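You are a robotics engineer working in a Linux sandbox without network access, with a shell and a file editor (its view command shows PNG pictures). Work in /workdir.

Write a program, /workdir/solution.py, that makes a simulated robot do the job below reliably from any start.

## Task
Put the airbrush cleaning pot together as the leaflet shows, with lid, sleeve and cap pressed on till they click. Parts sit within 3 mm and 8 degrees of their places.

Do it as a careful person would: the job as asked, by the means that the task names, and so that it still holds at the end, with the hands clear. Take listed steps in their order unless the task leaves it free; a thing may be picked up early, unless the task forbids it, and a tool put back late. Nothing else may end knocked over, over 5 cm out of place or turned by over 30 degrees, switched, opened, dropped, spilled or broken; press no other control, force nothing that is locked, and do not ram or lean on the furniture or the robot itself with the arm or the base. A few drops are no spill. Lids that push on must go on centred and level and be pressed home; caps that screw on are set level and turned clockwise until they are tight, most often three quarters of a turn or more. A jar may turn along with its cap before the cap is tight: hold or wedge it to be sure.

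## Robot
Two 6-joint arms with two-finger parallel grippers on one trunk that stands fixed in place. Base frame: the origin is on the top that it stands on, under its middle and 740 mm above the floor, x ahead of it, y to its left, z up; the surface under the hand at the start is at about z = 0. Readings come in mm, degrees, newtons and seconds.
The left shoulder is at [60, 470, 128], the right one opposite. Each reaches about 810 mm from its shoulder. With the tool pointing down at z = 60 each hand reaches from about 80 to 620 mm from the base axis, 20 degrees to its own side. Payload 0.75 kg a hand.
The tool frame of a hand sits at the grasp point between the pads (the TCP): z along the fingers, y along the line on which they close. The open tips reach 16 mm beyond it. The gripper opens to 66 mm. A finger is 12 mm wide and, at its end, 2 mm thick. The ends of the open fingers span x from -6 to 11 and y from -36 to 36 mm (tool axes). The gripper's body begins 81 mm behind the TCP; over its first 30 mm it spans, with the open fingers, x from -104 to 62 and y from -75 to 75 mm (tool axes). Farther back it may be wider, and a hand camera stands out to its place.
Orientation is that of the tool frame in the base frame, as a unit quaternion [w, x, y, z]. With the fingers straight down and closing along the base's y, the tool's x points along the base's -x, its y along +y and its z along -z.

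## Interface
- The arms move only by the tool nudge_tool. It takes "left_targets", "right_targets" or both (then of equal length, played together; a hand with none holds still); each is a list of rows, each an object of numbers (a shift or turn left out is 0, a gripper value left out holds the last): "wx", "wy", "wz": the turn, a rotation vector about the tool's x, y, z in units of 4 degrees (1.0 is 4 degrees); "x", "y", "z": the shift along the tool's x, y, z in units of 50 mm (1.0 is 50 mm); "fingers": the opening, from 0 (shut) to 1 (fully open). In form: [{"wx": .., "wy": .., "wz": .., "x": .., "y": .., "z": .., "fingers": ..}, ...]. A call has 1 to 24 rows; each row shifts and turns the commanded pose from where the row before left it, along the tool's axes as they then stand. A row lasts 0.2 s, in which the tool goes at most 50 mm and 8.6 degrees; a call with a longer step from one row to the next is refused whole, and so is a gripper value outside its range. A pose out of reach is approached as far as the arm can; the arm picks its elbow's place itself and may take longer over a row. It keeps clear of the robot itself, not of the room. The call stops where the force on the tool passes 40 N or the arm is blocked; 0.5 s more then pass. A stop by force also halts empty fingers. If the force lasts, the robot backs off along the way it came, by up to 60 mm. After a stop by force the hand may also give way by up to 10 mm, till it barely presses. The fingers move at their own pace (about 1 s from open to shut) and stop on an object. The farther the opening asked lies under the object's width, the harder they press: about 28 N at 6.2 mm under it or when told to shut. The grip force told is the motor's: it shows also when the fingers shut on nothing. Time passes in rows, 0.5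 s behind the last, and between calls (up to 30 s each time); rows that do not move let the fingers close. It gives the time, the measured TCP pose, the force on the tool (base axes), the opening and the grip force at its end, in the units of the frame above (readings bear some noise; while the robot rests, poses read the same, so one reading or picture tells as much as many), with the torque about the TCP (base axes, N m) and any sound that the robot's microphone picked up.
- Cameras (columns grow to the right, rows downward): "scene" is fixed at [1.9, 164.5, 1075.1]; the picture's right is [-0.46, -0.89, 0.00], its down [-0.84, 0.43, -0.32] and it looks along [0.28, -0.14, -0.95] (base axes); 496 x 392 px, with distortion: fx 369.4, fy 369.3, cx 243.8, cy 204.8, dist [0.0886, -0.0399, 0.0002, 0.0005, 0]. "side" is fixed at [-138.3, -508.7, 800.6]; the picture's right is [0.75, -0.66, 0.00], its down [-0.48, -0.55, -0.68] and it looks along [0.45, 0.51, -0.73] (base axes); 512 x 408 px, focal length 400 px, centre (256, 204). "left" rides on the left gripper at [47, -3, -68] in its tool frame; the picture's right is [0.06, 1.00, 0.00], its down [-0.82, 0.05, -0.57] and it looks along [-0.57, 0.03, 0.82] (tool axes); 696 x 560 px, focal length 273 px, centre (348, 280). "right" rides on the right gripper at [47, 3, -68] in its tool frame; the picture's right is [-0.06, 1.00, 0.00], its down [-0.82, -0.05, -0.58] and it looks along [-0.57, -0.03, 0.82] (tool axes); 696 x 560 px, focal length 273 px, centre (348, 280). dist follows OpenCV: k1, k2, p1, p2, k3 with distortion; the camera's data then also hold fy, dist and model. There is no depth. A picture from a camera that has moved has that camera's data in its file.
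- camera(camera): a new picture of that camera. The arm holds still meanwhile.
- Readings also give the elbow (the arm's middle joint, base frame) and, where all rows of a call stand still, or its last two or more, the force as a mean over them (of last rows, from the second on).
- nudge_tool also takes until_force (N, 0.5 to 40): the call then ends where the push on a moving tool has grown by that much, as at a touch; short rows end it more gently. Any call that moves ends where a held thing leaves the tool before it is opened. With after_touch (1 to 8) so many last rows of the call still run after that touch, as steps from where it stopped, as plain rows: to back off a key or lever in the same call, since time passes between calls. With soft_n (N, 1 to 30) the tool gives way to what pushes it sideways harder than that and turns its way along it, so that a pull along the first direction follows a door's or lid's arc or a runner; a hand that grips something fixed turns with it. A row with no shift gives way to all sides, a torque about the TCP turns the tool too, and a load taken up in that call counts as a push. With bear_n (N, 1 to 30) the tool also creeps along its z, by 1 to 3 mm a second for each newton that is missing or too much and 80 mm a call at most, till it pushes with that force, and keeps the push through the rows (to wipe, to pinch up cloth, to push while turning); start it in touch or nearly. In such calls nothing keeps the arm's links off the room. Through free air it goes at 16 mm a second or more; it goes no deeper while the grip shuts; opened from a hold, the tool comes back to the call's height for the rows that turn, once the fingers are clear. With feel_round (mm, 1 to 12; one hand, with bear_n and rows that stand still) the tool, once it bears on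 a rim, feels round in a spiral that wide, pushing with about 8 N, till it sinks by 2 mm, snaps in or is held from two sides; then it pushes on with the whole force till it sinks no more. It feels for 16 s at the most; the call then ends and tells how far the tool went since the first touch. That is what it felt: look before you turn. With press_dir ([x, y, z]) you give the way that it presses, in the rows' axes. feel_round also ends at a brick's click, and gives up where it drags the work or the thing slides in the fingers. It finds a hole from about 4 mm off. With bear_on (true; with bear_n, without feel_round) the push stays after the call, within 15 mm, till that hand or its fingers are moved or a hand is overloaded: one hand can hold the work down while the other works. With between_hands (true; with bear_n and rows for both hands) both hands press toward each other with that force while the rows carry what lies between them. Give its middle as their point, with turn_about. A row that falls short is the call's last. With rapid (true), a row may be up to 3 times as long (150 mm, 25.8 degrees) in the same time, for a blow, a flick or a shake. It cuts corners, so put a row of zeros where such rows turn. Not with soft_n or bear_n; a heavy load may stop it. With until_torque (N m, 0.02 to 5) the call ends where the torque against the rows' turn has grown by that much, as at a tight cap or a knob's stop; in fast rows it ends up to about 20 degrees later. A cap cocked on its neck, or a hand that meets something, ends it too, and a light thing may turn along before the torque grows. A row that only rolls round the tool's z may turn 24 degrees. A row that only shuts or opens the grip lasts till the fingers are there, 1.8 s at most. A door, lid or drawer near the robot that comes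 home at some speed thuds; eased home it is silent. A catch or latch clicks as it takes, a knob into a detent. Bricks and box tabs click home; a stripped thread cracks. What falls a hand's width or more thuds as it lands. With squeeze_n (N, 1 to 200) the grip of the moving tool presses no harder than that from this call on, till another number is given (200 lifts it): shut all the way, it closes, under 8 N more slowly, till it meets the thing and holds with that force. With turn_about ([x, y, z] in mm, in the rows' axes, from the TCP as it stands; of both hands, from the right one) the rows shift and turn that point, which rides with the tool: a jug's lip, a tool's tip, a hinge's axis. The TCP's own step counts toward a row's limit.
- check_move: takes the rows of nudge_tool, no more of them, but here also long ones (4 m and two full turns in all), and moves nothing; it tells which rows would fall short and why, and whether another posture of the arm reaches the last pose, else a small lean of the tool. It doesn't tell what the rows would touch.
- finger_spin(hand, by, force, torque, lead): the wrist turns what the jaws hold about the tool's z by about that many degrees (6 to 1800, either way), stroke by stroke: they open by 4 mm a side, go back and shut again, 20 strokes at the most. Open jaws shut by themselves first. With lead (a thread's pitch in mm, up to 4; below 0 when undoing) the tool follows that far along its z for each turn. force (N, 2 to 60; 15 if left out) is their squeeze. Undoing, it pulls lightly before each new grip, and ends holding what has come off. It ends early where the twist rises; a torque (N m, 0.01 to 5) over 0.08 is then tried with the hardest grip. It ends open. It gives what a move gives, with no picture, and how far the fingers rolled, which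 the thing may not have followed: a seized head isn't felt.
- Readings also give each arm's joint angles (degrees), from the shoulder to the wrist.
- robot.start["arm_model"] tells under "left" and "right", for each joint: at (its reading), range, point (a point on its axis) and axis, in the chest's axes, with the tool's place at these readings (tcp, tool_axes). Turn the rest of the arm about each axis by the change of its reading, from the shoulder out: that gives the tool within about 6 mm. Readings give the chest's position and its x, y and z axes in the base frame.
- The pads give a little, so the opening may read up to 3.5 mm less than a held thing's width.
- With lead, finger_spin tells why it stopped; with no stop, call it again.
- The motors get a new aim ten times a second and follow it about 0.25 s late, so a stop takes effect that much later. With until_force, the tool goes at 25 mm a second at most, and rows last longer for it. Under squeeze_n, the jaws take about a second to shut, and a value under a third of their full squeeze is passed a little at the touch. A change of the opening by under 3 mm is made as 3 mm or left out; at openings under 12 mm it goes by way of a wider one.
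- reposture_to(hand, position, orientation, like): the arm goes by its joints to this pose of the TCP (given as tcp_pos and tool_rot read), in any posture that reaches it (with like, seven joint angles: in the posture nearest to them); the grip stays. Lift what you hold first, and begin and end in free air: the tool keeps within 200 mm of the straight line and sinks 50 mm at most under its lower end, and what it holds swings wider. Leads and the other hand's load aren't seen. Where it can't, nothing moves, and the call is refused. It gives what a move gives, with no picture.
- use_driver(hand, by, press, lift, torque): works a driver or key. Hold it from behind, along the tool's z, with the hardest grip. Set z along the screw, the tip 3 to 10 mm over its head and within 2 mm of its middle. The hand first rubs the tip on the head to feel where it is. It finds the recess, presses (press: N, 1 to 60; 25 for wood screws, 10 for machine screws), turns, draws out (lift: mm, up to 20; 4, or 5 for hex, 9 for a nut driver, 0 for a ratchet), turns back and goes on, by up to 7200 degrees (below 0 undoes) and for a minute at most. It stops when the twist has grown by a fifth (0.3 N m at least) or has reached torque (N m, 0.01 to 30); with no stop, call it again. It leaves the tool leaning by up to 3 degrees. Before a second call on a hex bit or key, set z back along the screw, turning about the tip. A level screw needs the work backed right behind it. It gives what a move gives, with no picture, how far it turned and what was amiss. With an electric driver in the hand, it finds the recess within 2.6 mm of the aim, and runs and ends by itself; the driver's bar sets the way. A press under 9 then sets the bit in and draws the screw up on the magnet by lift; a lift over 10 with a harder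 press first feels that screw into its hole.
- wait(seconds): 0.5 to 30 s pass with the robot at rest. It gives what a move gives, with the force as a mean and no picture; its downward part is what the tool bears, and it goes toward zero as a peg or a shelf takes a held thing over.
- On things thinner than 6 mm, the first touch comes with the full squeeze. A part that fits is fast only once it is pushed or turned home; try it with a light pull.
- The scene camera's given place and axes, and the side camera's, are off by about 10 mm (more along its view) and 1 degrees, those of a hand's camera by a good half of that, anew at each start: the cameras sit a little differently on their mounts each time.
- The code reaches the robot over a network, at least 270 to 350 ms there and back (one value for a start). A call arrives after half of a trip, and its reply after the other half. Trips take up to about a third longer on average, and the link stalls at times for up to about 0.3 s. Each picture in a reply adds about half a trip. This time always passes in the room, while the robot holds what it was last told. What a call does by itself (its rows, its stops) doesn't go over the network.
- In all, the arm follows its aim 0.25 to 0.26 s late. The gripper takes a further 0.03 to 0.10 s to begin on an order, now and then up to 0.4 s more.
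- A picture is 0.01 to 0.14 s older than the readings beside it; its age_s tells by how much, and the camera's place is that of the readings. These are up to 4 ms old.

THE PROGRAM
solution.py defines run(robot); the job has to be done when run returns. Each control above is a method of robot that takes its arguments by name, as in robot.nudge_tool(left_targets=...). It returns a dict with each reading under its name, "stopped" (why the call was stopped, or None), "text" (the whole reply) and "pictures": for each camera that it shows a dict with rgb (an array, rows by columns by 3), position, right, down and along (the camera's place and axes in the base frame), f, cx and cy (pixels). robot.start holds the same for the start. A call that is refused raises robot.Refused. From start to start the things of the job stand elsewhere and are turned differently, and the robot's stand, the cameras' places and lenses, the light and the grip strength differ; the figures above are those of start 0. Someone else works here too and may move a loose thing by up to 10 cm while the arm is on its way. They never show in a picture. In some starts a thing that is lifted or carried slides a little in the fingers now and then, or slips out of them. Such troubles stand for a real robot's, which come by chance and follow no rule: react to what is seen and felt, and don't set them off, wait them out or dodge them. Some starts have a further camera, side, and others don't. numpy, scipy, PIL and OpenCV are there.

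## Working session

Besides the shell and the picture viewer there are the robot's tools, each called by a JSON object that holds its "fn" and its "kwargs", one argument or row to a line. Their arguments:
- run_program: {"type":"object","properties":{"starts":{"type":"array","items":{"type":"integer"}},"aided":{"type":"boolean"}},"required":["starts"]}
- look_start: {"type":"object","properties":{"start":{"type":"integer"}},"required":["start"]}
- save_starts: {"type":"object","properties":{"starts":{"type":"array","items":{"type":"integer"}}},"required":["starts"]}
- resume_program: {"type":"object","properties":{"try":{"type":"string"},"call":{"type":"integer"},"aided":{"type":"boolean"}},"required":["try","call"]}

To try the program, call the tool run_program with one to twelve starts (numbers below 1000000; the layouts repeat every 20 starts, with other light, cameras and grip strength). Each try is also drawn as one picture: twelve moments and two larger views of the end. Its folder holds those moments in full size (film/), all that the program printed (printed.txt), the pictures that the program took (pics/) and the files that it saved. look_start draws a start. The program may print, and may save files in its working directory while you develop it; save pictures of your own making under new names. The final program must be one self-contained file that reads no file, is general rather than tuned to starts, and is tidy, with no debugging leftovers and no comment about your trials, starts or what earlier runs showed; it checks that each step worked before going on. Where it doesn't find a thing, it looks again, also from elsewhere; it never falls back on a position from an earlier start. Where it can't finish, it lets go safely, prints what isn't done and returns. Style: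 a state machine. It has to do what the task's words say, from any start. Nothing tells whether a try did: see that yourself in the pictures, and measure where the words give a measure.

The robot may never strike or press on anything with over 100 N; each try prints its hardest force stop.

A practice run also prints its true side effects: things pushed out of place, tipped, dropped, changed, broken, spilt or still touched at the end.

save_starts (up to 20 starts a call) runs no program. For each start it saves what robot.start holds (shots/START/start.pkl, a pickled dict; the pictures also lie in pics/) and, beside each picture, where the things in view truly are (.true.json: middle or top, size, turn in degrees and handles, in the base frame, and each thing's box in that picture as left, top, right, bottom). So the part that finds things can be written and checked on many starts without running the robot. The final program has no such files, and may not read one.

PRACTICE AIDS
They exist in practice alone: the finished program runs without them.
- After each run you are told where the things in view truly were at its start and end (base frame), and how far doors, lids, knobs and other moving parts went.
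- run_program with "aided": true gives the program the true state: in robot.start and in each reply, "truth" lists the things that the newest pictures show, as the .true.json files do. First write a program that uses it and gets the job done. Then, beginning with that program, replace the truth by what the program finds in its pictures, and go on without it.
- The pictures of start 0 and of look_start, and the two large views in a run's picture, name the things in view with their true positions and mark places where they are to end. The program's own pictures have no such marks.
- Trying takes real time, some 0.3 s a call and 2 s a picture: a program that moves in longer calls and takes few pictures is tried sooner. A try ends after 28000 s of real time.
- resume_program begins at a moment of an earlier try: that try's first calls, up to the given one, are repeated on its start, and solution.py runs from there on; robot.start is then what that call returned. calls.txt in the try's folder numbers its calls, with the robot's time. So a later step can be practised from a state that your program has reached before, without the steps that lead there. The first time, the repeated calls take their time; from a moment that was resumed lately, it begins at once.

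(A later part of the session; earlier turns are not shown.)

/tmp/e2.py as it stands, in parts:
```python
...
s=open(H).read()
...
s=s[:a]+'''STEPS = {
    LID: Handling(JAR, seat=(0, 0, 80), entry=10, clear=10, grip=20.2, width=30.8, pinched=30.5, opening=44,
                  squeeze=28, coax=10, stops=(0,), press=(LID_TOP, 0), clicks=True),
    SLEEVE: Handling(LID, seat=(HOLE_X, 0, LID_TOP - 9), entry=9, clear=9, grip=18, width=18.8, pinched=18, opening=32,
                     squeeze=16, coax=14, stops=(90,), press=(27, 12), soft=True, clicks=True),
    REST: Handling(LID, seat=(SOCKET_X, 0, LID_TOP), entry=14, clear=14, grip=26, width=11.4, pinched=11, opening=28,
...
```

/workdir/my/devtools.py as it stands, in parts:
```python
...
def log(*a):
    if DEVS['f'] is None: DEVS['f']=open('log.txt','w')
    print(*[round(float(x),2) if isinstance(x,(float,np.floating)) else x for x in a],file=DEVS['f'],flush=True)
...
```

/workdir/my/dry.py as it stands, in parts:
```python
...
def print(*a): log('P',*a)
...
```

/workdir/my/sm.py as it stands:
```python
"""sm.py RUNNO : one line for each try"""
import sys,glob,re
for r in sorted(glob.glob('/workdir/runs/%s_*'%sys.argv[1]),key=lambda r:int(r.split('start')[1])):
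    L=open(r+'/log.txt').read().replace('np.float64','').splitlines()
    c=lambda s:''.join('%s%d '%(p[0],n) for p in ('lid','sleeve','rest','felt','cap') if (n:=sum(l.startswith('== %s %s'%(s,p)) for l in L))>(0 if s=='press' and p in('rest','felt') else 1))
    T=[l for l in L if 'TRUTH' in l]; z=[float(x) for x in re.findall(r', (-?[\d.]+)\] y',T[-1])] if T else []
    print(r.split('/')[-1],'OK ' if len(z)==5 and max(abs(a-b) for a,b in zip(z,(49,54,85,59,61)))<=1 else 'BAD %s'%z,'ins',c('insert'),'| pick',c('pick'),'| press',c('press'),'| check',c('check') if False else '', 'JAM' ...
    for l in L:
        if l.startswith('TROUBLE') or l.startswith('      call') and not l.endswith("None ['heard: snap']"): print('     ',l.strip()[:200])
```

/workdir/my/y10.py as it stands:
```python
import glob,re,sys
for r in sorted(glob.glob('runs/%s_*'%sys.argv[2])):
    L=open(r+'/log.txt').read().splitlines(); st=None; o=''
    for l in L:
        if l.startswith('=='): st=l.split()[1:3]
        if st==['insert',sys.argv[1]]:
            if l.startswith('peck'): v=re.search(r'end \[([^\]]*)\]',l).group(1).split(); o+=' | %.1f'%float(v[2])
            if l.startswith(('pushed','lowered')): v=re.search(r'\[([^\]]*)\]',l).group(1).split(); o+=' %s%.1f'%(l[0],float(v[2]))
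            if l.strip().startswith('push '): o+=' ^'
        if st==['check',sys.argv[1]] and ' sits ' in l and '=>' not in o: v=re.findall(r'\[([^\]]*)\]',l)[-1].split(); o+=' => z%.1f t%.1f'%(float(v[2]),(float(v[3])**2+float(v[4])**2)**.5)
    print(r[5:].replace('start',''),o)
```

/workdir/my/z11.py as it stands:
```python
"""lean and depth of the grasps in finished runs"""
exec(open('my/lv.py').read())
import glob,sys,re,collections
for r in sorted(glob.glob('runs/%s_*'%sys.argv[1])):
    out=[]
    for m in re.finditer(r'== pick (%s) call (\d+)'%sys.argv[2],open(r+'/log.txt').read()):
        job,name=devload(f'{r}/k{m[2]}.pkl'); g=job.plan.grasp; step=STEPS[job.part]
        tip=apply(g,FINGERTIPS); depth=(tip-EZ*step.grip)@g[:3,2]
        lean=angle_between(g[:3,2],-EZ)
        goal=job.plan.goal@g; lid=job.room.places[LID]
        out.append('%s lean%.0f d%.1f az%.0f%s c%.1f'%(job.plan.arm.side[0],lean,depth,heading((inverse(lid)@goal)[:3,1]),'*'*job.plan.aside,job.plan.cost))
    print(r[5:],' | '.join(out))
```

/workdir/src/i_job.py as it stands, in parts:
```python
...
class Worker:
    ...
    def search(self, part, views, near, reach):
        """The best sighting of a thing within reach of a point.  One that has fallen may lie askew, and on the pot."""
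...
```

{"fn": "run_program", "kwargs": {
  "starts": [70,5510,10,63,79,8209,44,5207,30,72,77,66],
  "aided": true
}}

```text
start 70: the program ran to its end; ended at 669 s after 468 calls; force stops 0; side effects: none; picture: runs/048_start70/film.png
truly, at the start (base frame, mm): glass jar middle [361.0, -18.0, 57.0], turned 101.0 degrees; forked rest middle [302.0, 271.0, 18.0], turned -164.0 degrees; felt filter middle [402.0, 72.0, 22.0], turned -23.0 degrees; pot lid middle [318.0, 160.0, 26.0], turned -89.0 degrees; rubber inlet sleeve middle [282.0, -120.0, 26.0], turned -89.0 degrees; filter cap middle [371.0, -126.0, 24.0], turned 159.0 degrees; work board middle [351.0, 11.0, 12.0], turned -89.0 degrees; cleaning pot leaflet middle [633.0, -12.0, 133.0], turned -90.0 degrees
truly, at the end (base frame, mm): glass jar middle [440.0, -68.0, 57.0], turned 100.0 degrees; forked rest middle [440.0, -36.0, 142.0], turned -88.0 degrees; felt filter middle [440.0, -67.0, 116.0], turned -26.0 degrees; pot lid middle [440.0, -68.0, 106.0], turned -89.0 degrees; rubber inlet sleeve middle [441.0, -100.0, 111.0], turned -86.0 degrees; filter cap middle [440.0, -68.0, 118.0], turned 170.0 degrees; display stand box middle [422.0, 674.0, 8.0], turned -92.0 degrees
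the lid is in its place
the sleeve is in its place
the rest is in its place
the felt is in its place
the cap is in its place
the pot is put together

start 5510: the program ran to its end; ended at 734 s after 463 calls; force stops 0; side effects: none; picture: runs/048_start5510/film.png
truly, at the start (base frame, mm): glass jar middle [361.0, -18.0, 57.0], turned 101.0 degrees; forked rest middle [302.0, 271.0, 18.0], turned -164.0 degrees; felt filter middle [402.0, 72.0, 22.0], turned -23.0 degrees; pot lid middle [318.0, 160.0, 26.0], turned -89.0 degrees; rubber inlet sleeve middle [282.0, -120.0, 26.0], turned -89.0 degrees; filter cap middle [371.0, -126.0, 24.0], turned 159.0 degrees; work board middle [351.0, 11.0, 12.0], turned -89.0 degrees; cleaning pot leaflet middle [633.0, -12.0, 133.0], turned -90.0 degrees
truly, at the end (base frame, mm): glass jar middle [362.0, -18.0, 57.0], turned 100.0 degrees; forked rest middle [361.0, 14.0, 142.0], turned -89.0 degrees; felt filter middle [362.0, -18.0, 116.0], turned -42.0 degrees; pot lid middle [362.0, -18.0, 106.0], turned -89.0 degrees; rubber inlet sleeve middle [362.0, -49.0, 111.0], turned -86.0 degrees; filter cap middle [362.0, -18.0, 118.0], turned 169.0 degrees; display stand box middle [422.0, 674.0, 8.0], turned -92.0 degrees
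the lid is in its place
the sleeve is in its place
the rest is in its place
the felt is in its place
the cap is in its place
the pot is put together

start 10: the program ran to its end; ended at 718 s after 471 calls; force stops 0; side effects: none; picture: runs/048_start10/film.png
truly, at the start (base frame, mm): glass jar middle [361.0, -18.0, 57.0], turned 101.0 degrees; forked rest middle [302.0, 271.0, 18.0], turned -164.0 degrees; felt filter middle [402.0, 72.0, 22.0], turned -23.0 degrees; pot lid middle [318.0, 160.0, 26.0], turned -89.0 degrees; rubber inlet sleeve middle [282.0, -120.0, 26.0], turned -89.0 degrees; filter cap middle [371.0, -126.0, 24.0], turned 159.0 degrees; work board middle [351.0, 11.0, 12.0], turned -89.0 degrees; cleaning pot leaflet middle [633.0, -12.0, 133.0], turned -90.0 degrees
truly, at the end (base frame, mm): glass jar middle [362.0, -15.0, 57.0], turned 102.0 degrees; forked rest middle [360.0, 17.0, 142.0], turned -85.0 degrees; felt filter middle [362.0, -15.0, 116.0], turned -11.0 degrees; pot lid middle [362.0, -15.0, 106.0], turned -86.0 degrees; rubber inlet sleeve middle [364.0, -46.0, 111.0], turned -82.0 degrees; filter cap middle [362.0, -15.0, 118.0], turned 174.0 degrees; display stand box middle [422.0, 674.0, 8.0], turned -92.0 degrees
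the lid is in its place
the sleeve is in its place
the rest is in its place
the felt is in its place
the cap is in its place
the pot is put together

start 63: the program ran to its end; ended at 801 s after 516 calls; force stops 0; side effects: none; picture: runs/048_start63/film.png
truly, at the start (base frame, mm): glass jar middle [348.0, 13.0, 57.0], turned 26.0 degrees; forked rest middle [203.0, 286.0, 18.0], turned -164.0 degrees; felt filter middle [235.0, 169.0, 22.0], turned 29.0 degrees; pot lid middle [208.0, 78.0, 26.0], turned 76.0 degrees; rubber inlet sleeve middle [220.0, -265.0, 21.0], turned -89.0 degrees; filter cap middle [325.0, -162.0, 24.0], turned -45.0 degrees; cleaning pot leaflet middle [528.0, -12.0, 133.0], turned -90.0 degrees; work board middle [255.0, 27.0, 12.0], turned -88.0 degrees
truly, at the end (base frame, mm): glass jar middle [350.0, 11.0, 57.0], turned 26.0 degrees; forked rest middle [349.0, 43.0, 142.0], turned -91.0 degrees; felt filter middle [350.0, 11.0, 116.0], turned -165.0 degrees; pot lid middle [350.0, 11.0, 106.0], turned -89.0 degrees; rubber inlet sleeve middle [350.0, -21.0, 111.0], turned -179.0 degrees; filter cap middle [350.0, 11.0, 118.0], turned -69.0 degrees
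the lid is in its place
the sleeve is in its place
the rest is in its place
carry: test drop
the felt is in its place
the cap is in its place
the pot is put together

start 79: the program ran to its end; ended at 764 s after 494 calls; force stops 0; side effects: none; picture: runs/048_start79/film.png
truly, at the start (base frame, mm): glass jar middle [335.0, -190.0, 57.0], turned 130.0 degrees; forked rest middle [199.0, 252.0, 18.0], turned -166.0 degrees; felt filter middle [330.0, 9.0, 22.0], turned 152.0 degrees; pot lid middle [291.0, 130.0, 26.0], turned 41.0 degrees; rubber inlet sleeve middle [169.0, -317.0, 21.0], turned 151.0 degrees; filter cap middle [228.0, -25.0, 24.0], turned 40.0 degrees; display stand box middle [322.0, 674.0, 8.0], turned -92.0 degrees
truly, at the end (base frame, mm): glass jar middle [337.0, -190.0, 57.0], turned 131.0 degrees; forked rest middle [337.0, -158.0, 142.0], turned -91.0 degrees; felt filter middle [337.0, -191.0, 116.0], turned 14.0 degrees; pot lid middle [337.0, -190.0, 106.0], turned -91.0 degrees; rubber inlet sleeve middle [336.0, -222.0, 111.0], turned -153.0 degrees; filter cap middle [337.0, -190.0, 118.0], turned 47.0 degrees; display stand box middle [322.0, 674.0, 8.0], turned -92.0 degrees
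the lid is in its place
the sleeve is in its place
the rest is in its place
carry: test drop
the felt is in its place
the cap is in its place
the pot is put together

start 8209: the program ran to its end; ended at 696 s after 430 calls; force stops 0; side effects: none; picture: runs/048_start8209/film.png
truly, at the start (base frame, mm): glass jar middle [294.0, -72.0, 57.0], turned 5.0 degrees; forked rest middle [211.0, 247.0, 18.0], turned -167.0 degrees; felt filter middle [208.0, 43.0, 22.0], turned -48.0 degrees; pot lid middle [273.0, 142.0, 26.0], turned 129.0 degrees; rubber inlet sleeve middle [327.0, -237.0, 21.0], turned -29.0 degrees; filter cap middle [198.0, -182.0, 24.0], turned 40.0 degrees; work board middle [251.0, -14.0, 12.0], turned -91.0 degrees; cleaning pot leaflet middle [523.0, 57.0, 133.0], turned -92.0 degrees
truly, at the end (base frame, mm): glass jar middle [298.0, -71.0, 57.0], turned 7.0 degrees; forked rest middle [298.0, -39.0, 142.0], turned -90.0 degrees; felt filter middle [298.0, -71.0, 116.0], turned -28.0 degrees; pot lid middle [298.0, -71.0, 106.0], turned -90.0 degrees; rubber inlet sleeve middle [298.0, -103.0, 111.0], turned 163.0 degrees; filter cap middle [298.0, -71.0, 118.0], turned 73.0 degrees
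the lid is in its place
the sleeve is in its place
the rest is in its place
carry: test drop
the felt is in its place
the cap is in its place
the pot is put together

start 44: the program ran to its end; ended at 852 s after 510 calls; force stops 0; side effects: none; picture: runs/048_start44/film.png
truly, at the start (base frame, mm): glass jar middle [250.0, -8.0, 57.0], turned -129.0 degrees; forked rest middle [200.0, 289.0, 18.0], turned -164.0 degrees; felt filter middle [303.0, -166.0, 22.0], turned 126.0 degrees; pot lid middle [214.0, 155.0, 26.0], turned 15.0 degrees; rubber inlet sleeve middle [175.0, -136.0, 21.0], turned 155.0 degrees; filter cap middle [348.0, -108.0, 24.0], turned 179.0 degrees; work board middle [251.0, 29.0, 12.0], turned -89.0 degrees; cleaning pot leaflet middle [529.0, -22.0, 133.0], turned -90.0 degrees
truly, at the end (base frame, mm): glass jar middle [250.0, -1.0, 57.0], turned -128.0 degrees; forked rest middle [249.0, 31.0, 142.0], turned -88.0 degrees; felt filter middle [250.0, -1.0, 116.0], turned -99.0 degrees; pot lid middle [250.0, -1.0, 106.0], turned -88.0 degrees; rubber inlet sleeve middle [252.0, -32.0, 111.0], turned -138.0 degrees; filter cap middle [250.0, -1.0, 118.0], turned -149.0 degrees
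the lid is in its place
the sleeve is in its place
the rest is in its place
carry: test drop
the felt is in its place
the cap is in its place
the pot is put together

start 5207: the program ran to its end; ended at 1104 s after 728 calls; force stops 0; side effects: none; picture: runs/048_start5207/film.png
truly, at the start (base frame, mm): glass jar middle [191.0, -48.0, 57.0], turned 97.0 degrees; forked rest middle [177.0, 288.0, 18.0], turned -162.0 degrees; felt filter middle [344.0, -75.0, 22.0], turned 126.0 degrees; pot lid middle [291.0, 184.0, 26.0], turned -39.0 degrees; rubber inlet sleeve middle [183.0, -206.0, 21.0], turned -111.0 degrees; filter cap middle [326.0, 14.0, 24.0], turned 18.0 degrees; display stand box middle [322.0, 674.0, 8.0], turned -92.0 degrees
truly, at the end (base frame, mm): glass jar middle [191.0, -46.0, 57.0], turned 97.0 degrees; forked rest middle [190.0, -14.0, 142.0], turned -86.0 degrees; felt filter middle [191.0, -46.0, 116.0], turned 159.0 degrees; pot lid middle [191.0, -46.0, 106.0], turned -87.0 degrees; rubber inlet sleeve middle [193.0, -78.0, 111.0], turned -139.0 degrees; filter cap middle [191.0, -46.0, 118.0], turned 41.0 degrees; display stand box middle [322.0, 674.0, 8.0], turned -92.0 degrees
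insert: the lid does not go into its place
insert: the lid does not go into its place
the lid is in its place
the sleeve is in its place
the rest is in its place
carry: test drop
the felt is in its place
the cap is in its place
the pot is put together

start 30: the program ran to its end; ended at 694 s after 451 calls; force stops 0; side effects: none; picture: runs/048_start30/film.png
truly, at the start (base frame, mm): glass jar middle [361.0, -18.0, 57.0], turned 101.0 degrees; forked rest middle [302.0, 271.0, 18.0], turned -164.0 degrees; felt filter middle [402.0, 72.0, 22.0], turned -23.0 degrees; pot lid middle [318.0, 160.0, 26.0], turned -89.0 degrees; rubber inlet sleeve middle [282.0, -120.0, 26.0], turned -89.0 degrees; filter cap middle [371.0, -126.0, 24.0], turned 159.0 degrees; work board middle [351.0, 11.0, 12.0], turned -89.0 degrees; cleaning pot leaflet middle [633.0, -12.0, 133.0], turned -90.0 degrees
truly, at the end (base frame, mm): glass jar middle [310.0, 57.0, 57.0], turned 100.0 degrees; forked rest middle [310.0, 89.0, 142.0], turned -90.0 degrees; felt filter middle [310.0, 57.0, 116.0], turned -105.0 degrees; pot lid middle [310.0, 57.0, 106.0], turned -91.0 degrees; rubber inlet sleeve middle [309.0, 26.0, 111.0], turned -70.0 degrees; filter cap middle [310.0, 57.0, 118.0], turned 164.0 degrees
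the lid is in its place
the sleeve is in its place
the rest is in its place
carry: test drop
the felt is in its place
the cap is in its place
the pot is put together

start 72: the program ran to its end; ended at 868 s after 518 calls; force stops 0; side effects: none; picture: runs/048_start72/film.png
truly, at the start (base frame, mm): glass jar middle [278.0, -67.0, 57.0], turned 165.0 degrees; forked rest middle [211.0, 256.0, 18.0], turned -164.0 degrees; felt filter middle [281.0, -223.0, 22.0], turned 34.0 degrees; pot lid middle [288.0, 115.0, 26.0], turned 90.0 degrees; rubber inlet sleeve middle [178.0, 125.0, 21.0], turned 99.0 degrees; filter cap middle [369.0, -92.0, 24.0], turned -72.0 degrees; work board middle [261.0, -4.0, 12.0], turned -89.0 degrees; cleaning pot leaflet middle [532.0, -36.0, 133.0], turned -90.0 degrees
truly, at the end (base frame, mm): glass jar middle [300.0, 2.0, 57.0], turned 165.0 degrees; forked rest middle [298.0, 33.0, 142.0], turned -88.0 degrees; felt filter middle [299.0, 1.0, 116.0], turned 168.0 degrees; pot lid middle [300.0, 2.0, 106.0], turned -88.0 degrees; rubber inlet sleeve middle [301.0, -30.0, 111.0], turned 3.0 degrees; filter cap middle [300.0, 2.0, 118.0], turned -71.0 degrees
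the lid is in its place
the sleeve is in its place
the rest is in its place
carry: test drop
the felt is in its place
the cap is in its place
the pot is put together

start 77: the program ran to its end; ended at 727 s after 464 calls; force stops 0; side effects: none; picture: runs/048_start77/film.png
truly, at the start (base frame, mm): glass jar middle [443.0, -53.0, 57.0], turned 20.0 degrees; forked rest middle [292.0, 282.0, 18.0], turned -166.0 degrees; felt filter middle [424.0, -164.0, 22.0], turned 28.0 degrees; pot lid middle [351.0, 178.0, 26.0], turned -26.0 degrees; rubber inlet sleeve middle [368.0, -252.0, 21.0], turned 129.0 degrees; filter cap middle [338.0, -80.0, 24.0], turned -80.0 degrees; work board middle [339.0, 22.0, 12.0], turned -90.0 degrees; cleaning pot leaflet middle [620.0, 10.0, 133.0], turned -89.0 degrees
truly, at the end (base frame, mm): glass jar middle [442.0, -50.0, 57.0], turned 20.0 degrees; forked rest middle [438.0, -18.0, 142.0], turned -84.0 degrees; felt filter middle [441.0, -51.0, 116.0], turned 48.0 degrees; pot lid middle [442.0, -50.0, 106.0], turned -84.0 degrees; rubber inlet sleeve middle [445.0, -82.0, 111.0], turned -168.0 degrees; filter cap middle [442.0, -50.0, 118.0], turned -73.0 degrees
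the lid is in its place
the sleeve is in its place
the rest is in its place
carry: test drop
the felt is in its place
the cap is in its place
the pot is put together

start 66: the program ran to its end; ended at 1172 s after 627 calls; force stops 0; side effects: none; picture: runs/048_start66/film.png
truly, at the start (base frame, mm): glass jar middle [298.0, -22.0, 57.0], turned -155.0 degrees; forked rest middle [271.0, 270.0, 18.0], turned -161.0 degrees; felt filter middle [451.0, -158.0, 22.0], turned -161.0 degrees; pot lid middle [323.0, 140.0, 26.0], turned 31.0 degrees; rubber inlet sleeve middle [286.0, -305.0, 21.0], turned -164.0 degrees; filter cap middle [292.0, -146.0, 24.0], turned 55.0 degrees; display stand box middle [422.0, 674.0, 8.0], turned -92.0 degrees
truly, at the end (base frame, mm): glass jar middle [309.0, -23.0, 57.0], turned -155.0 degrees; forked rest middle [307.0, 9.0, 142.0], turned -86.0 degrees; felt filter middle [309.0, -23.0, 116.0], turned 140.0 degrees; pot lid middle [309.0, -23.0, 106.0], turned -87.0 degrees; rubber inlet sleeve middle [310.0, -54.0, 111.0], turned -138.0 degrees; filter cap middle [309.0, -23.0, 118.0], turned 58.0 degrees
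the lid is in its place
the sleeve is in its place
the rest is in its place
carry: test drop
the felt is in its place
the cap is in its place
the pot is put together
```

```bash
cd /workdir; rm -f my/patch.py; python my/sm.py 048; python my/y10.py felt 048; python my/z11.py 048 felt
```

```text
048_start10 OK  ins r2  | pick f2  | press  | check  
048_start30 OK  ins  | pick f2  | press  | check  
      TROUBLE Trouble('test drop')
048_start44 OK  ins s2  | pick s2 f3  | press  | check  
      TROUBLE Trouble('test drop')
048_start63 OK  ins s2 c2  | pick f2  | press  | check  
      TROUBLE Trouble('test drop')
048_start66 OK  ins  | pick f6  | press  | check  
      TROUBLE Trouble('test drop')
048_start70 OK  ins c2  | pick  | press  | check  
048_start72 OK  ins  | pick f3  | press  | check  
      TROUBLE Trouble('test drop')
048_start77 OK  ins  | pick f2  | press  | check  
      TROUBLE Trouble('test drop')
048_start79 OK  ins l2 r2  | pick f2  | press  | check  
      TROUBLE Trouble('test drop')
048_start5207 OK  ins l7 r2  | pick l3 f2  | press  | check  
      TROUBLE Trouble('the lid does not go into its place')
      TROUBLE Trouble('the lid does not go into its place')
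      TROUBLE Trouble('test drop')
048_start5510 OK  ins  | pick f2  | press  | check  
048_start8209 OK  ins  | pick f2  | press  | check  
      TROUBLE Trouble('test drop')
048_10  | 4.7 ^ p2.1 l1.2 => z0.4 t0.5
048_30  | 2.8 => z0.7 t0.4
048_44  | 10.6 ^ ^ p4.3 l0.6 => z-0.0 t0.5
048_5207  | 5.2 => z-0.4 t0.5
048_5510  | 1.7 => z0.3 t0.3
048_63  | 2.7 => z0.3 t0.2
048_66  | 2.7 => z-0.4 t0.3
048_70  | 2.5 => z0.5 t0.7
048_72  | 6.1 ^ p1.4 l1.1 => z0.4 t0.4
048_77  | 8.7 ^ ^ p4.3 l0.9 => z-0.3 t0.4
048_79  | 3.5 ^ ^ p0.6 l0.2 => z-0.3 t0.3
048_8209  | 1.0 => z1.3 t0.3
048_start10 l lean10 d5.0 az104* c7.1 | r lean20 d2.5 az-120 c2.5
048_start30 l lean0 d5.0 az90 c1.4 | l lean0 d5.0 az90 c1.4
048_start44 r lean10 d5.0 az-100 c2.0 | r lean90 d5.0 az115* c20.4 | r lean42 d2.5 az-90 c5.1
048_start5207 r lean10 d5.0 az-100 c2.0 | r lean10 d5.0 az-100 c2.0
048_start5510 l lean10 d5.0 az109* c6.8 | r lean20 d2.5 az-120 c2.3
048_start63 l lean0 d5.0 az90 c3.1 | l lean0 d5.0 az90 c3.1
048_start66 r lean20 d2.5 az-120 c2.2 | r lean105 d5.0 az87* c29.6 | r lean78 d5.0 az87* c21.2 | r lean90 d5.0 az87* c23.3 | r lean78 d5.0 az87* c22.1 | r lean54 d2.5 az-80 c8.2
048_start70 r lean28 d2.5 az-130 c3.6
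048_start72 r lean10 d5.0 az-100 c2.1 | r lean58 d5.0 az-93* c17.5 | r lean42 d2.5 az-90 c5.5
048_start77 r lean20 d2.5 az-120 c2.3 | r lean20 d2.5 az-120 c2.3
048_start79 r lean10 d5.0 az-100 c2.0 | r lean20 d2.5 az-120 c2.3
048_start8209 r lean10 d5.0 az-100 c2.0 | r lean10 d5.0 az-100 c2.0
```

```bash
cd /workdir; awk '/^== approach sleeve/{exit} /^== approach lid/{f=1} f' runs/048_start5207/log.txt | grep -v settle | cut -c1-210
```

```text
== approach lid call 37 t 71.2
watch lean 10 bend 77 q4    2 q5  75 q6  -17 | 183.26
     sight jar [190.53 -44.65  11.92] 0 0 0.99 0.6
   0 spot jar 0.91 0.37 0.16
plan lid left 1.79 False lean 10 bend110 q4    1 q5  42 q6  -17 | lean 10 bend 57 q4   -4 q5  71 q6   11 |
     sight lid [287.89 187.62  12.38] -38 0 0.98 0.98
   1 spot lid 0.98 0.46 0.07
== pick lid call 43 t 103.8
grip [-0.44  0.22  0.58] 31.0 31.2 [ 5.6 -6.6  0.4]
   2 held lid [np.float64(0.93)] [ 0.23  0.03  0.36  0.06 -0.02 -0.07] 31.0 30.6
== carry lid call 54 t 117.9
   3 held lid [np.float64(0.91)] [ 0.22  0.02  0.36  0.04  0.   -0.09] 31.0 31.3
== aim lid call 56 t 123.9
watch lean 50 bend113 q4   52 q5  62 q6  -86 | 242.12
== insert lid call 58 t 132.3
   4 held lid [np.float64(0.93)] [ 0.23  0.02  0.37  0.06 -0.01 -0.1 ] 31.0 31.2
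   5 side lid 0.96 [ 0.15  0.06  0.01 -0.   -0.12 -0.15]
   6 jar jar 0.9 [-0.69  0.99  1.38  0.04 -0.02 -0.  ] -0.4
way [ 4.82  8.82 12.82 16.82]
peck (0, 0) 0.0 27 [ 0.26 -1.02 11.31] [ 0.14 -0.82 10.01] [ 0.24 -0.92  9.91] end [ 0.58  0.17  6.57 -0.02 -0.47  0.12] [ 2.7 -7.3  0.3]
     push 6 [-4.3 16.1 -4.9] [ 0.08 -0.02  0.22  0.1   0.69  0.13] 0
pushed [-4.02  0.75  7.11 -0.13  0.68 -0.1 ] [-3.8 11.  -6.5]
== insert lid call 91 t 168.8
   7 held lid [np.float64(0.94)] [-1.23 -0.79  1.   -2.3   4.21  0.42] 31.0 30.9
   8 side lid 0.96 [ 0.39  0.15 -0.36 -0.03 -0.07 -0.06]
   9 jar jar 0.87 [-1.06  5.05  2.17  0.04 -0.04 -0.  ] 0.33
way [ 3.3  7.3 11.3 15.3]
peck (-0.5, 0) 0.0 8 [ 0.13  1.83 11.9 ] [-0.39  1.2   8.69] [-0.02  0.34  9.34] end [ 0.03  0.18  9.51 -0.43  1.24 -0.31] [  4.9 -18.7   3.8]
     push 6 [ 0.6 -3.5  6.5] [ 0.02 -0.09  0.19 -0.04 -0.27 -0.05] 0
     push 10 [ 1.1 -2.9  9.7] [ 0.01 -0.1   0.25  0.   -0.31 -0.31] 0
pushed [-0.25  0.27  9.31 -0.47  1.21  0.1 ] [-1.6  6.1 -4.2]
== insert lid call 106 t 186.7
   10 held lid [np.float64(0.92)] [-1.61 -0.8   1.03 -2.29  5.33  0.6 ] 31.0 31.2
   11 side lid 0.96 [ 0.19  0.1  -0.66 -0.01 -0.05 -0.07]
   12 jar jar 0.92 [-1.05  5.    2.26  0.03 -0.03 -0.  ] 0.33
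way [ 3.24  7.24 11.24 15.24]
peck (-0.5, 0.5) 0.0 8 [-0.49 -0.35 15.68] [ 0.31 -0.28 10.48] [0.09 0.11 9.28] end [-0.11 -0.06  9.96 -0.22  0.2  -0.05] [  4.8 -18.7   6.8]
     push 6 [-1.8  5.   0.4] [-0.   -0.18  0.29  0.01 -0.13 -0.09] 0
     push 10 [ 2.2 -8.3 11.8] [ 0.06 -0.13  0.25 -0.19 -0.09  0.04] 0
pushed [-0.68 -0.4   9.84 -0.32  0.12  0.09] [ 0.8 -4.  -0.2]
TROUBLE Trouble('the lid does not go into its place') 
== recover lid call 121 t 204.0
== find lid call 123 t 207.6
== carry lid call 124 t 213.3
   13 held lid [np.float64(0.95)] [-1.99 -0.77  1.07 -2.23  6.43  0.88] 31.0 31.2
== set_down lid call 126 t 217.8
== approach lid call 139 t 234.4
watch lean 10 bend 74 q4    6 q5  79 q6  -50 | 183.26
     sight jar [189.92 -40.59  12.04] 0 0 0.98 0.35
   14 spot jar 0.85 4.11 0.3
plan lid left 1.83 False lean 10 bend101 q4    6 q5  46 q6  -42 | lean 10 bend 58 q4    1 q5  71 q6  -22 |
     sight lid [229.17 112.07  12.09] -60 0 0.96 0.98
   15 spot lid 0.96 4.19 0.2
== pick lid call 145 t 248.8
grip [-0.05 -0.11  0.67] 31.0 30.7 [ 2.5 -6.6  0.6]
   16 held lid [np.float64(0.92)] [ 0.39  0.17  0.49 -0.07 -0.12  0.36] 31.0 31.1
== carry lid call 154 t 260.2
   17 held lid [np.float64(0.9)] [ 0.39  0.16  0.48 -0.1  -0.12  0.37] 31.0 31.0
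== aim lid call 156 t 265.0
watch lean 50 bend113 q4   52 q5  61 q6  -85 | 242.12
== insert lid call 158 t 273.3
   18 held lid [np.float64(0.9)] [ 0.39  0.17  0.49 -0.08 -0.12  0.37] 31.0 30.9
   19 side lid 0.97 [-0.    0.18 -0.04 -0.03 -0.17 -0.01]
   20 jar jar 0.79 [-3.5   5.78 -0.07 -0.   -0.    0.  ] -1.91
way [ 5.36  9.36 13.36 17.36]
peck (0, 0) 0.0 27 [-0.21 -0.13 10.59] [-0.22 -0.13 10.49] [-0.15 -0.47 10.3 ] end [ 0.41 -0.66  9.94  0.08 -0.47 -0.24] [ 1.  -8.3  5.7]
     push 6 [-0.1 -5.2  6.9] [ 0.03  0.06 -0.04 -0.11  0.05  0.15] 0
     push 10 [  1.3 -13.8  13.8] [-0.13  0.05  0.32  0.26 -0.25 -0.09] 0
pushed [-0.83 -0.66  7.71  0.26 -0.19 -0.06] [-0.1 -2.   1.4]
lowered [ 0.56 -0.11  5.59  0.67 -0.86 -0.15] [  4.3 -15.6  13.7]
     push 6 [-0.9  1.9  3.1] [ 0.01 -0.06  0.12 -0.01 -0.05  0.12] 0
     push 10 [ 0.8 -3.4 10.5] [-0.2   0.01  0.14  0.44 -0.01 -0.1 ] 0
pushed [-0.2  -0.45  4.9   1.11 -0.61  0.06] [ 2.  -8.4  1.6]
   21 held lid [np.float64(0.9)] [-0.15  1.55  1.69  3.9   1.31  0.72] 31.3 30.6
== insert lid call 204 t 324.8
   22 held lid [np.float64(0.9)] [-0.06  1.61  1.69  4.13  1.06  0.77] 31.3 30.6
   23 side lid 0.97 [ 0.39  0.31  0.12 -0.02 -0.17 -0.08]
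   24 jar jar 0.8 [-1.9   7.88  0.39 -0.    0.02  0.  ] 0.26
way [ 3.1  7.1 11.1 15.1]
peck (-0.5, 0) 0.0 20 [-1.01 -0.68 10.84] [-0.88  0.08  9.96] [-0.79 -0.02  9.96] end [-0.12 -0.34  9.75  0.14 -0.1  -0.06] [-1.7  1.2  5.3]
     push 6 [-0.5  5.7 -0.7] [-0.04  0.03 -0.07  0.09  0.12 -0.06] 0
     push 10 [-2.3 13.6 -1.9] [-0.03  0.03 -0.08  0.16  0.38 -0.07] 0
pushed [-0.64 -0.2  11.39  0.27  0.09 -0.03] [-3.3 12.8 -6.1]
== insert lid call 231 t 354.9
   25 held lid [np.float64(0.9)] [0.13 1.67 1.73 4.36 0.5  0.88] 31.3 31.0
   26 side lid 0.95 [ 0.18  0.08 -0.18 -0.02 -0.17 -0.1 ]
   27 jar jar 0.72 [-1.5   7.77  0.88  0.01  0.05  0.  ] 0.62
way [ 3.14  7.13 11.13 15.13]
peck (-0.5, 0.5) 0.0 26 [-0.08  0.39 11.93] [-0.53  1.06  9.75] [-0.47  0.9   9.74] end [-0.53 -0.29  9.73  0.26 -0.18  0.08] [ 1.  -0.4  8. ]
     push 6 [  3.4 -14.   12.5] [-0.11 -0.06  0.11  0.28 -0.13 -0.16] 0
     push 10 [  4.4 -17.5  14.9] [-0.08 -0.28  0.52  0.2  -0.56 -0.1 ] 0
pushed [-0.14 -0.14  9.8   0.56 -0.78  0.08] [  3.5 -13.9   8.6]
TROUBLE Trouble('the lid does not go into its place') 
== recover lid call 264 t 391.3
== find lid call 266 t 394.9
== carry lid call 267 t 400.6
   28 held lid [np.float64(0.93)] [0.02 1.54 1.76 4.   0.81 0.8 ] 31.3 31.2
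== set_down lid call 269 t 405.1
== approach lid call 281 t 420.8
watch lean 20 bend 71 q4   -2 q5  61 q6   -2 | 156.76
     sight jar [190.03 -40.16  11.72] 0 0 0.95 0.24
     sight jar [190.07 -40.32  11.7 ] 0 0 0.95 0.24
   29 spot jar 0.85 2.18 0.42
plan lid left 2.01 False lean 10 bend 99 q4  -13 q5  50 q6   66 | lean 10 bend 56 q4   -9 q5  74 q6   44 |
     sight lid [234.81 112.81  12.32] -90 0 0.9 0.99
   30 spot lid 0.92 1.95 0.14
== pick lid call 287 t 430.1
grip [-0.17  0.65  0.38] 31.0 31.2 [  5.8 -12.9   0.4]
   31 held lid [np.float64(0.92)] [-0.49  0.26  0.12 -0.05  0.08  0.03] 31.0 30.7
== carry lid call 298 t 444.2
   32 held lid [np.float64(0.9)] [-0.5   0.25  0.13 -0.09  0.08  0.04] 31.0 30.8
== aim lid call 300 t 449.0
watch lean 50 bend115 q4  -54 q5  58 q6   86 | 242.12
== insert lid call 303 t 459.8
   33 held lid [np.float64(0.89)] [-0.5   0.26  0.13 -0.08  0.07  0.01] 31.0 31.4
   34 side lid 0.99 [ 0.24  0.37 -0.46  0.   -0.07 -0.02]
   35 jar jar 0.9 [ 0.7   1.75  1.33 -0.02 -0.01 -0.  ] -0.72
way [ 5.17  9.17 13.17 17.17]
peck (0, 0) 0.0 27 [ 0.12 -0.34 12.11] [-0.7  -0.06 10.02] [-0.88 -0.39  9.5 ] end [ 0.3  -0.18  1.33 -0.   -0.12 -0.15] [-0.5  0.2  5.2]
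   36 held lid [np.float64(0.88)] [-0.64  0.28  0.17 -0.04  0.45  0.02] 31.0 30.8
== release lid call 334 t 491.4
== check lid call 340 t 506.0
watch lean 20 bend 63 q4  -14 q5  69 q6   37 | 137.13
   37 sits lid [np.float64(0.9), np.float64(0.9), np.float64(0.9)] [ 1.04 -0.22  1.59 -0.04  0.23 -0.14]
   TRUTH lid [-1.0, 0.0, 50.0] y-87.0 t0; jar [191. -43.  57.]
== press lid call 343 t 509.5
press right lean  0 bend 73 q4   -2 q5  78 q6   -8 | [ 0.  0. 14.]
   38 sits lid [np.float64(0.92), np.float64(0.92), np.float64(0.92)] [-0.39  0.35  1.68 -0.1   0.18 -0.02]
touch [0.2  0.18 1.45] [ 2.5  3.5 10.7]
     push 12 [ 1.8  5.3 12.4] [ 0.01 -0.03  0.09 -0.   -0.05  0.09] 0
      call 373 {} None ['heard: snap']
     push 18 [ 3.7  8.1 16.6] [-0.04 -0.09  0.34 -0.   -0.25  0.05] 1
pressed [-0.34 -0.4   0.55] [1.1 6.2 0.7]
== check lid call 375 t 558.5
watch lean 20 bend 87 q4   -1 q5  62 q6    0 | 163.83
   39 sits lid [np.float64(0.95), np.float64(0.95), np.float64(0.58)] [ 0.39 -0.22  0.41 -0.15  0.23  0.15]
   TRUTH lid [0.0, 0.0, 49.0] y-87.0 t0; jar [190. -43.  57.]
== tick_off lid call 378 t 563.1
== find lid call 378 t 563.1
```

```bash
cd /workdir; awk '/^== approach felt/{f=1} /^== approach cap/{f=0} f' runs/048_start66/log.txt | grep -v -e settle -e sight | cut -c1-190
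```

```text
== approach felt call 285 t 471.9
plan felt right 2.2 False lean 20 bend 87 q4    5 q5  40 q6   -0 | lean 20 bend 76 q4    5 q5  56 q6   -1 |
   35 spot felt 0.85 0.07 0.04
== pick felt call 289 t 481.9
grip [-0.58  0.88  0.54] 18.8 5.5 [-6.9 -7.1  0.6]
   36 held felt [np.float64(0.86)] [-0.07  0.05  0.03  0.39  0.45 -0.95] 16.4 9.2
== carry felt call 297 t 493.7
DROP 0.64
TROUBLE Trouble('test drop') 
== recover felt call 299 t 500.6
== find felt call 302 t 505.7
watch lean 10 bend 61 q4    5 q5  82 q6   -6 | 255.91
watch lean 20 bend 55 q4  -16 q5  89 q6   85 | 255.91
== approach felt call 308 t 519.1
plan felt right 8.44 False lean 40 bend 64 q4  -35 q5  81 q6  121 | lean 50 bend 98 q4   67 q5  38 q6   92 |
== find felt call 311 t 526.6
watch lean 10 bend 64 q4    5 q5  81 q6   -8 | 255.91
watch lean 20 bend 48 q4  -16 q5  96 q6   96 | 255.91
== approach felt call 316 t 540.7
plan felt right 8.44 False lean 40 bend 64 q4  -35 q5  81 q6  121 | lean 50 bend 98 q4   67 q5  38 q6   92 |
== find felt call 319 t 545.6
watch lean 10 bend 63 q4    5 q5  82 q6   -8 | 255.91
watch lean 20 bend 48 q4  -16 q5  96 q6   96 | 255.91
== approach felt call 324 t 559.9
plan felt right 8.44 False lean 40 bend 64 q4  -35 q5  81 q6  121 | lean 50 bend 98 q4   67 q5  38 q6   92 |
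== find felt call 327 t 564.5
watch lean 10 bend 63 q4    5 q5  82 q6   -8 | 255.91
watch lean 20 bend 48 q4  -16 q5  96 q6   96 | 255.91
== approach felt call 332 t 578.5
plan felt right 8.44 False lean 40 bend 64 q4  -35 q5  81 q6  121 | lean 50 bend 98 q4   67 q5  38 q6   92 |
== find felt call 335 t 583.1
watch lean 10 bend 64 q4    5 q5  81 q6   -8 | 255.91
watch lean 20 bend 48 q4  -16 q5  96 q6   96 | 255.91
== approach felt call 340 t 597.4
plan felt right 29.63 True lean 18 bend 79 q4  -16 q5  55 q6  110 | lean 18 bend 54 q4  -14 q5  79 q6  148 |
   37 spot felt 1.0 0.21 0.1
== pick felt call 343 t 612.5
grip [ 0.17 -0.6   0.04] 16.8 8.9 [-8.7 -6.6 -0.4]
   38 held felt [np.float64(0.86)] [-0.17  0.22  1.17  0.45  0.4   0.08] 16.8 8.1
== carry felt call 357 t 631.2
   39 held felt [np.float64(0.98)] [-0.23  0.2   1.3   0.53  1.26  0.18] 16.8 7.9
== set_down felt call 359 t 636.4
== approach felt call 366 t 646.1
plan felt right 7.28 False lean 42 bend 88 q4   60 q5  45 q6   82 | lean 48 bend 96 q4   61 q5  39 q6  -82 |
   40 spot felt 0.74 12.34 94.56
plan felt right 11.3 False lean 32 bend 90 q4  -33 q5  36 q6  -91 | lean 60 bend103 q4   89 q5  41 q6 -110 |
   41 spot felt 0.88 13.87 86.04
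plan felt right 21.18 True lean 12 bend 42 q4   -4 q5  88 q6  -38 | lean 12 bend 69 q4   14 q5  60 q6  127 |
   42 spot felt 0.88 0.34 0.3
== pick felt call 377 t 687.9
grip [0.26 0.26 0.75] 20.4 4.5 [-5.4 -6.9  3.8]
   43 held felt [np.float64(0.98)] [ 0.36  0.24 -0.26  0.97 -0.79 -0.2 ] 16.4 9.2
== carry felt call 384 t 697.9
   44 held felt [np.float64(0.87)] [ 1.18  0.25 -0.27  0.91 -1.28 -0.2 ] 16.4 8.6
== set_down felt call 388 t 716.4
== approach felt call 400 t 731.6
plan felt right 7.28 False lean 42 bend 88 q4   60 q5  45 q6   82 | lean 48 bend 96 q4   61 q5  39 q6  -82 |
   45 spot felt 0.64 14.49 100.76
plan felt right 32.41 True lean 30 bend 83 q4  -27 q5  39 q6   63 | lean 30 bend 52 q4   -9 q5  44 q6   26 |
== find felt call 407 t 755.1
watch lean 10 bend 52 q4    4 q5  85 q6    1 | 255.91
watch lean 30 bend 63 q4  -26 q5  81 q6   85 | 255.91
== approach felt call 412 t 769.2
plan felt right 23.32 True lean  0 bend 53 q4    4 q5  75 q6  -42 | lean  0 bend 59 q4    4 q5  72 q6  135 |
   46 spot felt 0.92 0.11 0.61
== pick felt call 415 t 787.5
grip [ 0.23 -0.13 -1.13] 17.6 8.3 [0.2 2.3 5.1]
   47 held felt [np.float64(1.0)] [ 0.4   0.25 -0.46  0.85 -0.73 -0.03] 16.4 8.3
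== carry felt call 425 t 801.8
   48 held felt [np.float64(0.96)] [ 0.28  0.2  -0.57  0.61 -0.74 -0.03] 16.4 8.6
== set_down felt call 429 t 820.1
== approach felt call 435 t 828.6
plan felt right 7.28 False lean 42 bend 88 q4   60 q5  45 q6   82 | lean 48 bend 96 q4   61 q5  39 q6  -82 |
   49 spot felt 0.73 17.89 120.02
plan felt right 1.97 False lean 10 bend 69 q4    5 q5  58 q6   -5 | lean 10 bend 63 q4    8 q5  72 q6  -22 |
   50 spot felt 0.85 16.23 152.49
plan felt right 6.22 False lean 42 bend 89 q4   61 q5  44 q6   82 | lean 48 bend 96 q4   61 q5  39 q6  -82 |
   51 spot felt 0.87 19.79 179.33
plan felt right 22.07 True lean 12 bend 40 q4   -4 q5  90 q6  -38 | lean 12 bend 69 q4   14 q5  60 q6  127 |
   52 spot felt 0.9 0.44 0.79
== pick felt call 450 t 881.1
grip [-0.05  0.09  0.74] 18.4 7.7 [16.8 16.8  0.6]
   53 held felt [np.float64(0.95)] [-0.39  0.08 -1.29  0.41 -0.41 -0.1 ] 16.0 9.2
== carry felt call 466 t 901.0
   54 held felt [np.float64(0.91)] [-0.43  0.01 -1.44  0.1  -0.91 -0.05] 16.0 8.6
== set_down felt call 470 t 919.6
== approach felt call 483 t 936.5
plan felt right 7.28 False lean 42 bend 88 q4   60 q5  45 q6   82 | lean 48 bend 96 q4   61 q5  39 q6  -82 |
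   55 spot felt 0.64 16.49 119.99
plan felt right 1.97 False lean 10 bend 68 q4    5 q5  59 q6   -5 | lean 10 bend 63 q4    8 q5  72 q6  -22 |
   56 spot felt 0.83 16.03 151.6
plan felt right 8.18 False lean 36 bend 85 q4   49 q5  46 q6   93 | lean 54 bend 94 q4   71 q5  50 q6  -99 |
   57 spot felt 0.69 1.24 0.09
== pick felt call 494 t 966.0
grip [-0.55 -0.25 -0.1 ] 19.6 5.3 [2.3 2.2 0.2]
   58 held felt [np.float64(0.97)] [ 0.12 -0.01  1.36 -0.2  -0.61  0.18] 16.4 8.2
== carry felt call 503 t 979.0
   59 held felt [np.float64(0.93)] [-0.75 -0.02  1.61 -0.05 -0.34  0.11] 16.4 8.5
   60 lid lid [np.float64(0.97)] [-0.65  0.01  0.7   0.05 -0.43 -2.08]
== aim felt call 508 t 998.2
watch lean 40 bend 86 q4   28 q5  42 q6  -41 | 160.11
== insert felt call 510 t 1006.4
   61 lid lid [np.float64(0.93)] [ 0.16  0.09  0.01 -0.01  0.24  0.06]
   62 side lid 0.96 [ 0.3  -0.01 -0.24 -0.05  0.13 -0.03]
   63 held felt [np.float64(0.83)] [ 0.1  -0.16  1.47 -0.44 -0.84  0.34] 16.4 9.0
   64 held felt [np.float64(0.83)] [ 0.1  -0.16  1.47 -0.44 -0.84  0.34] 16.4 9.0
way [ 1.75  4.36  8.15 10.97]
peck (0, 0) 2.98 28 [-0.18 -0.67 12.16] [-0.04 -0.63 11.06] [ 0.23 -0.25  9.46] end [-0.23  0.1   2.69 -0.08 -0.06 -0.01] [-2.2 -3.6  2.9]
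== release felt call 541 t 1039.7
== check felt call 546 t 1050.6
watch lean 20 bend 63 q4   20 q5  77 q6  -51 | 158.29
   65 lid lid [np.float64(0.95)] [ 0.18  7.59  0.2  -0.09 -0.05  1.1 ]
   66 sits felt [np.float64(0.97), np.float64(0.97), np.float64(0.62)] [-0.02  0.03 -0.42 -0.24 -0.16 -0.  ]
   TRUTH lid [0.0, 0.0, 49.0] y-87.0 t0; sleeve [1.0, -31.0, 54.0] y-138.0 t0; rest [-2.0, 32.0, 85.0] y-85.0 t0; filter [0.0, 0.0, 59.0] y140.0 t180; jar [309. -23.  57.]
== tick_off felt call 549 t 1055.0
== find felt call 549 t 1055.0
```

```bash
cd /workdir; python - <<'E'
import glob,re
for r in sorted(glob.glob('runs/04[0-378]_*')):
    L=open(r+'/log.txt').read().splitlines(); out=[]; first=True
    for l in L:
        if l.startswith('== pick lid'): first=True; out.append('P')
        m=re.search(r' jar jar ([\d.]+) \[([^\]]*)\] (-?[\d.]+)',l)
        if m: out.append('%s(%s)'%(m[3],m[1]))
    if len(out)>2 or abs(float(out[1].split('(')[0]))>1.0: print(r[5:],*out)
E
```

```text
040_start47 P -1.44(0.77)
040_start53 P 0.22(0.9) -0.18(0.9) -0.32(0.91) P 0.4(0.94)
040_start58 P -0.1(0.85) -0.1(0.83)
040_start59 P P 0.12(0.84)Traceback (most recent call last):
  File "<stdin>", line 8, in <module>
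IndexError: list index out of range
```

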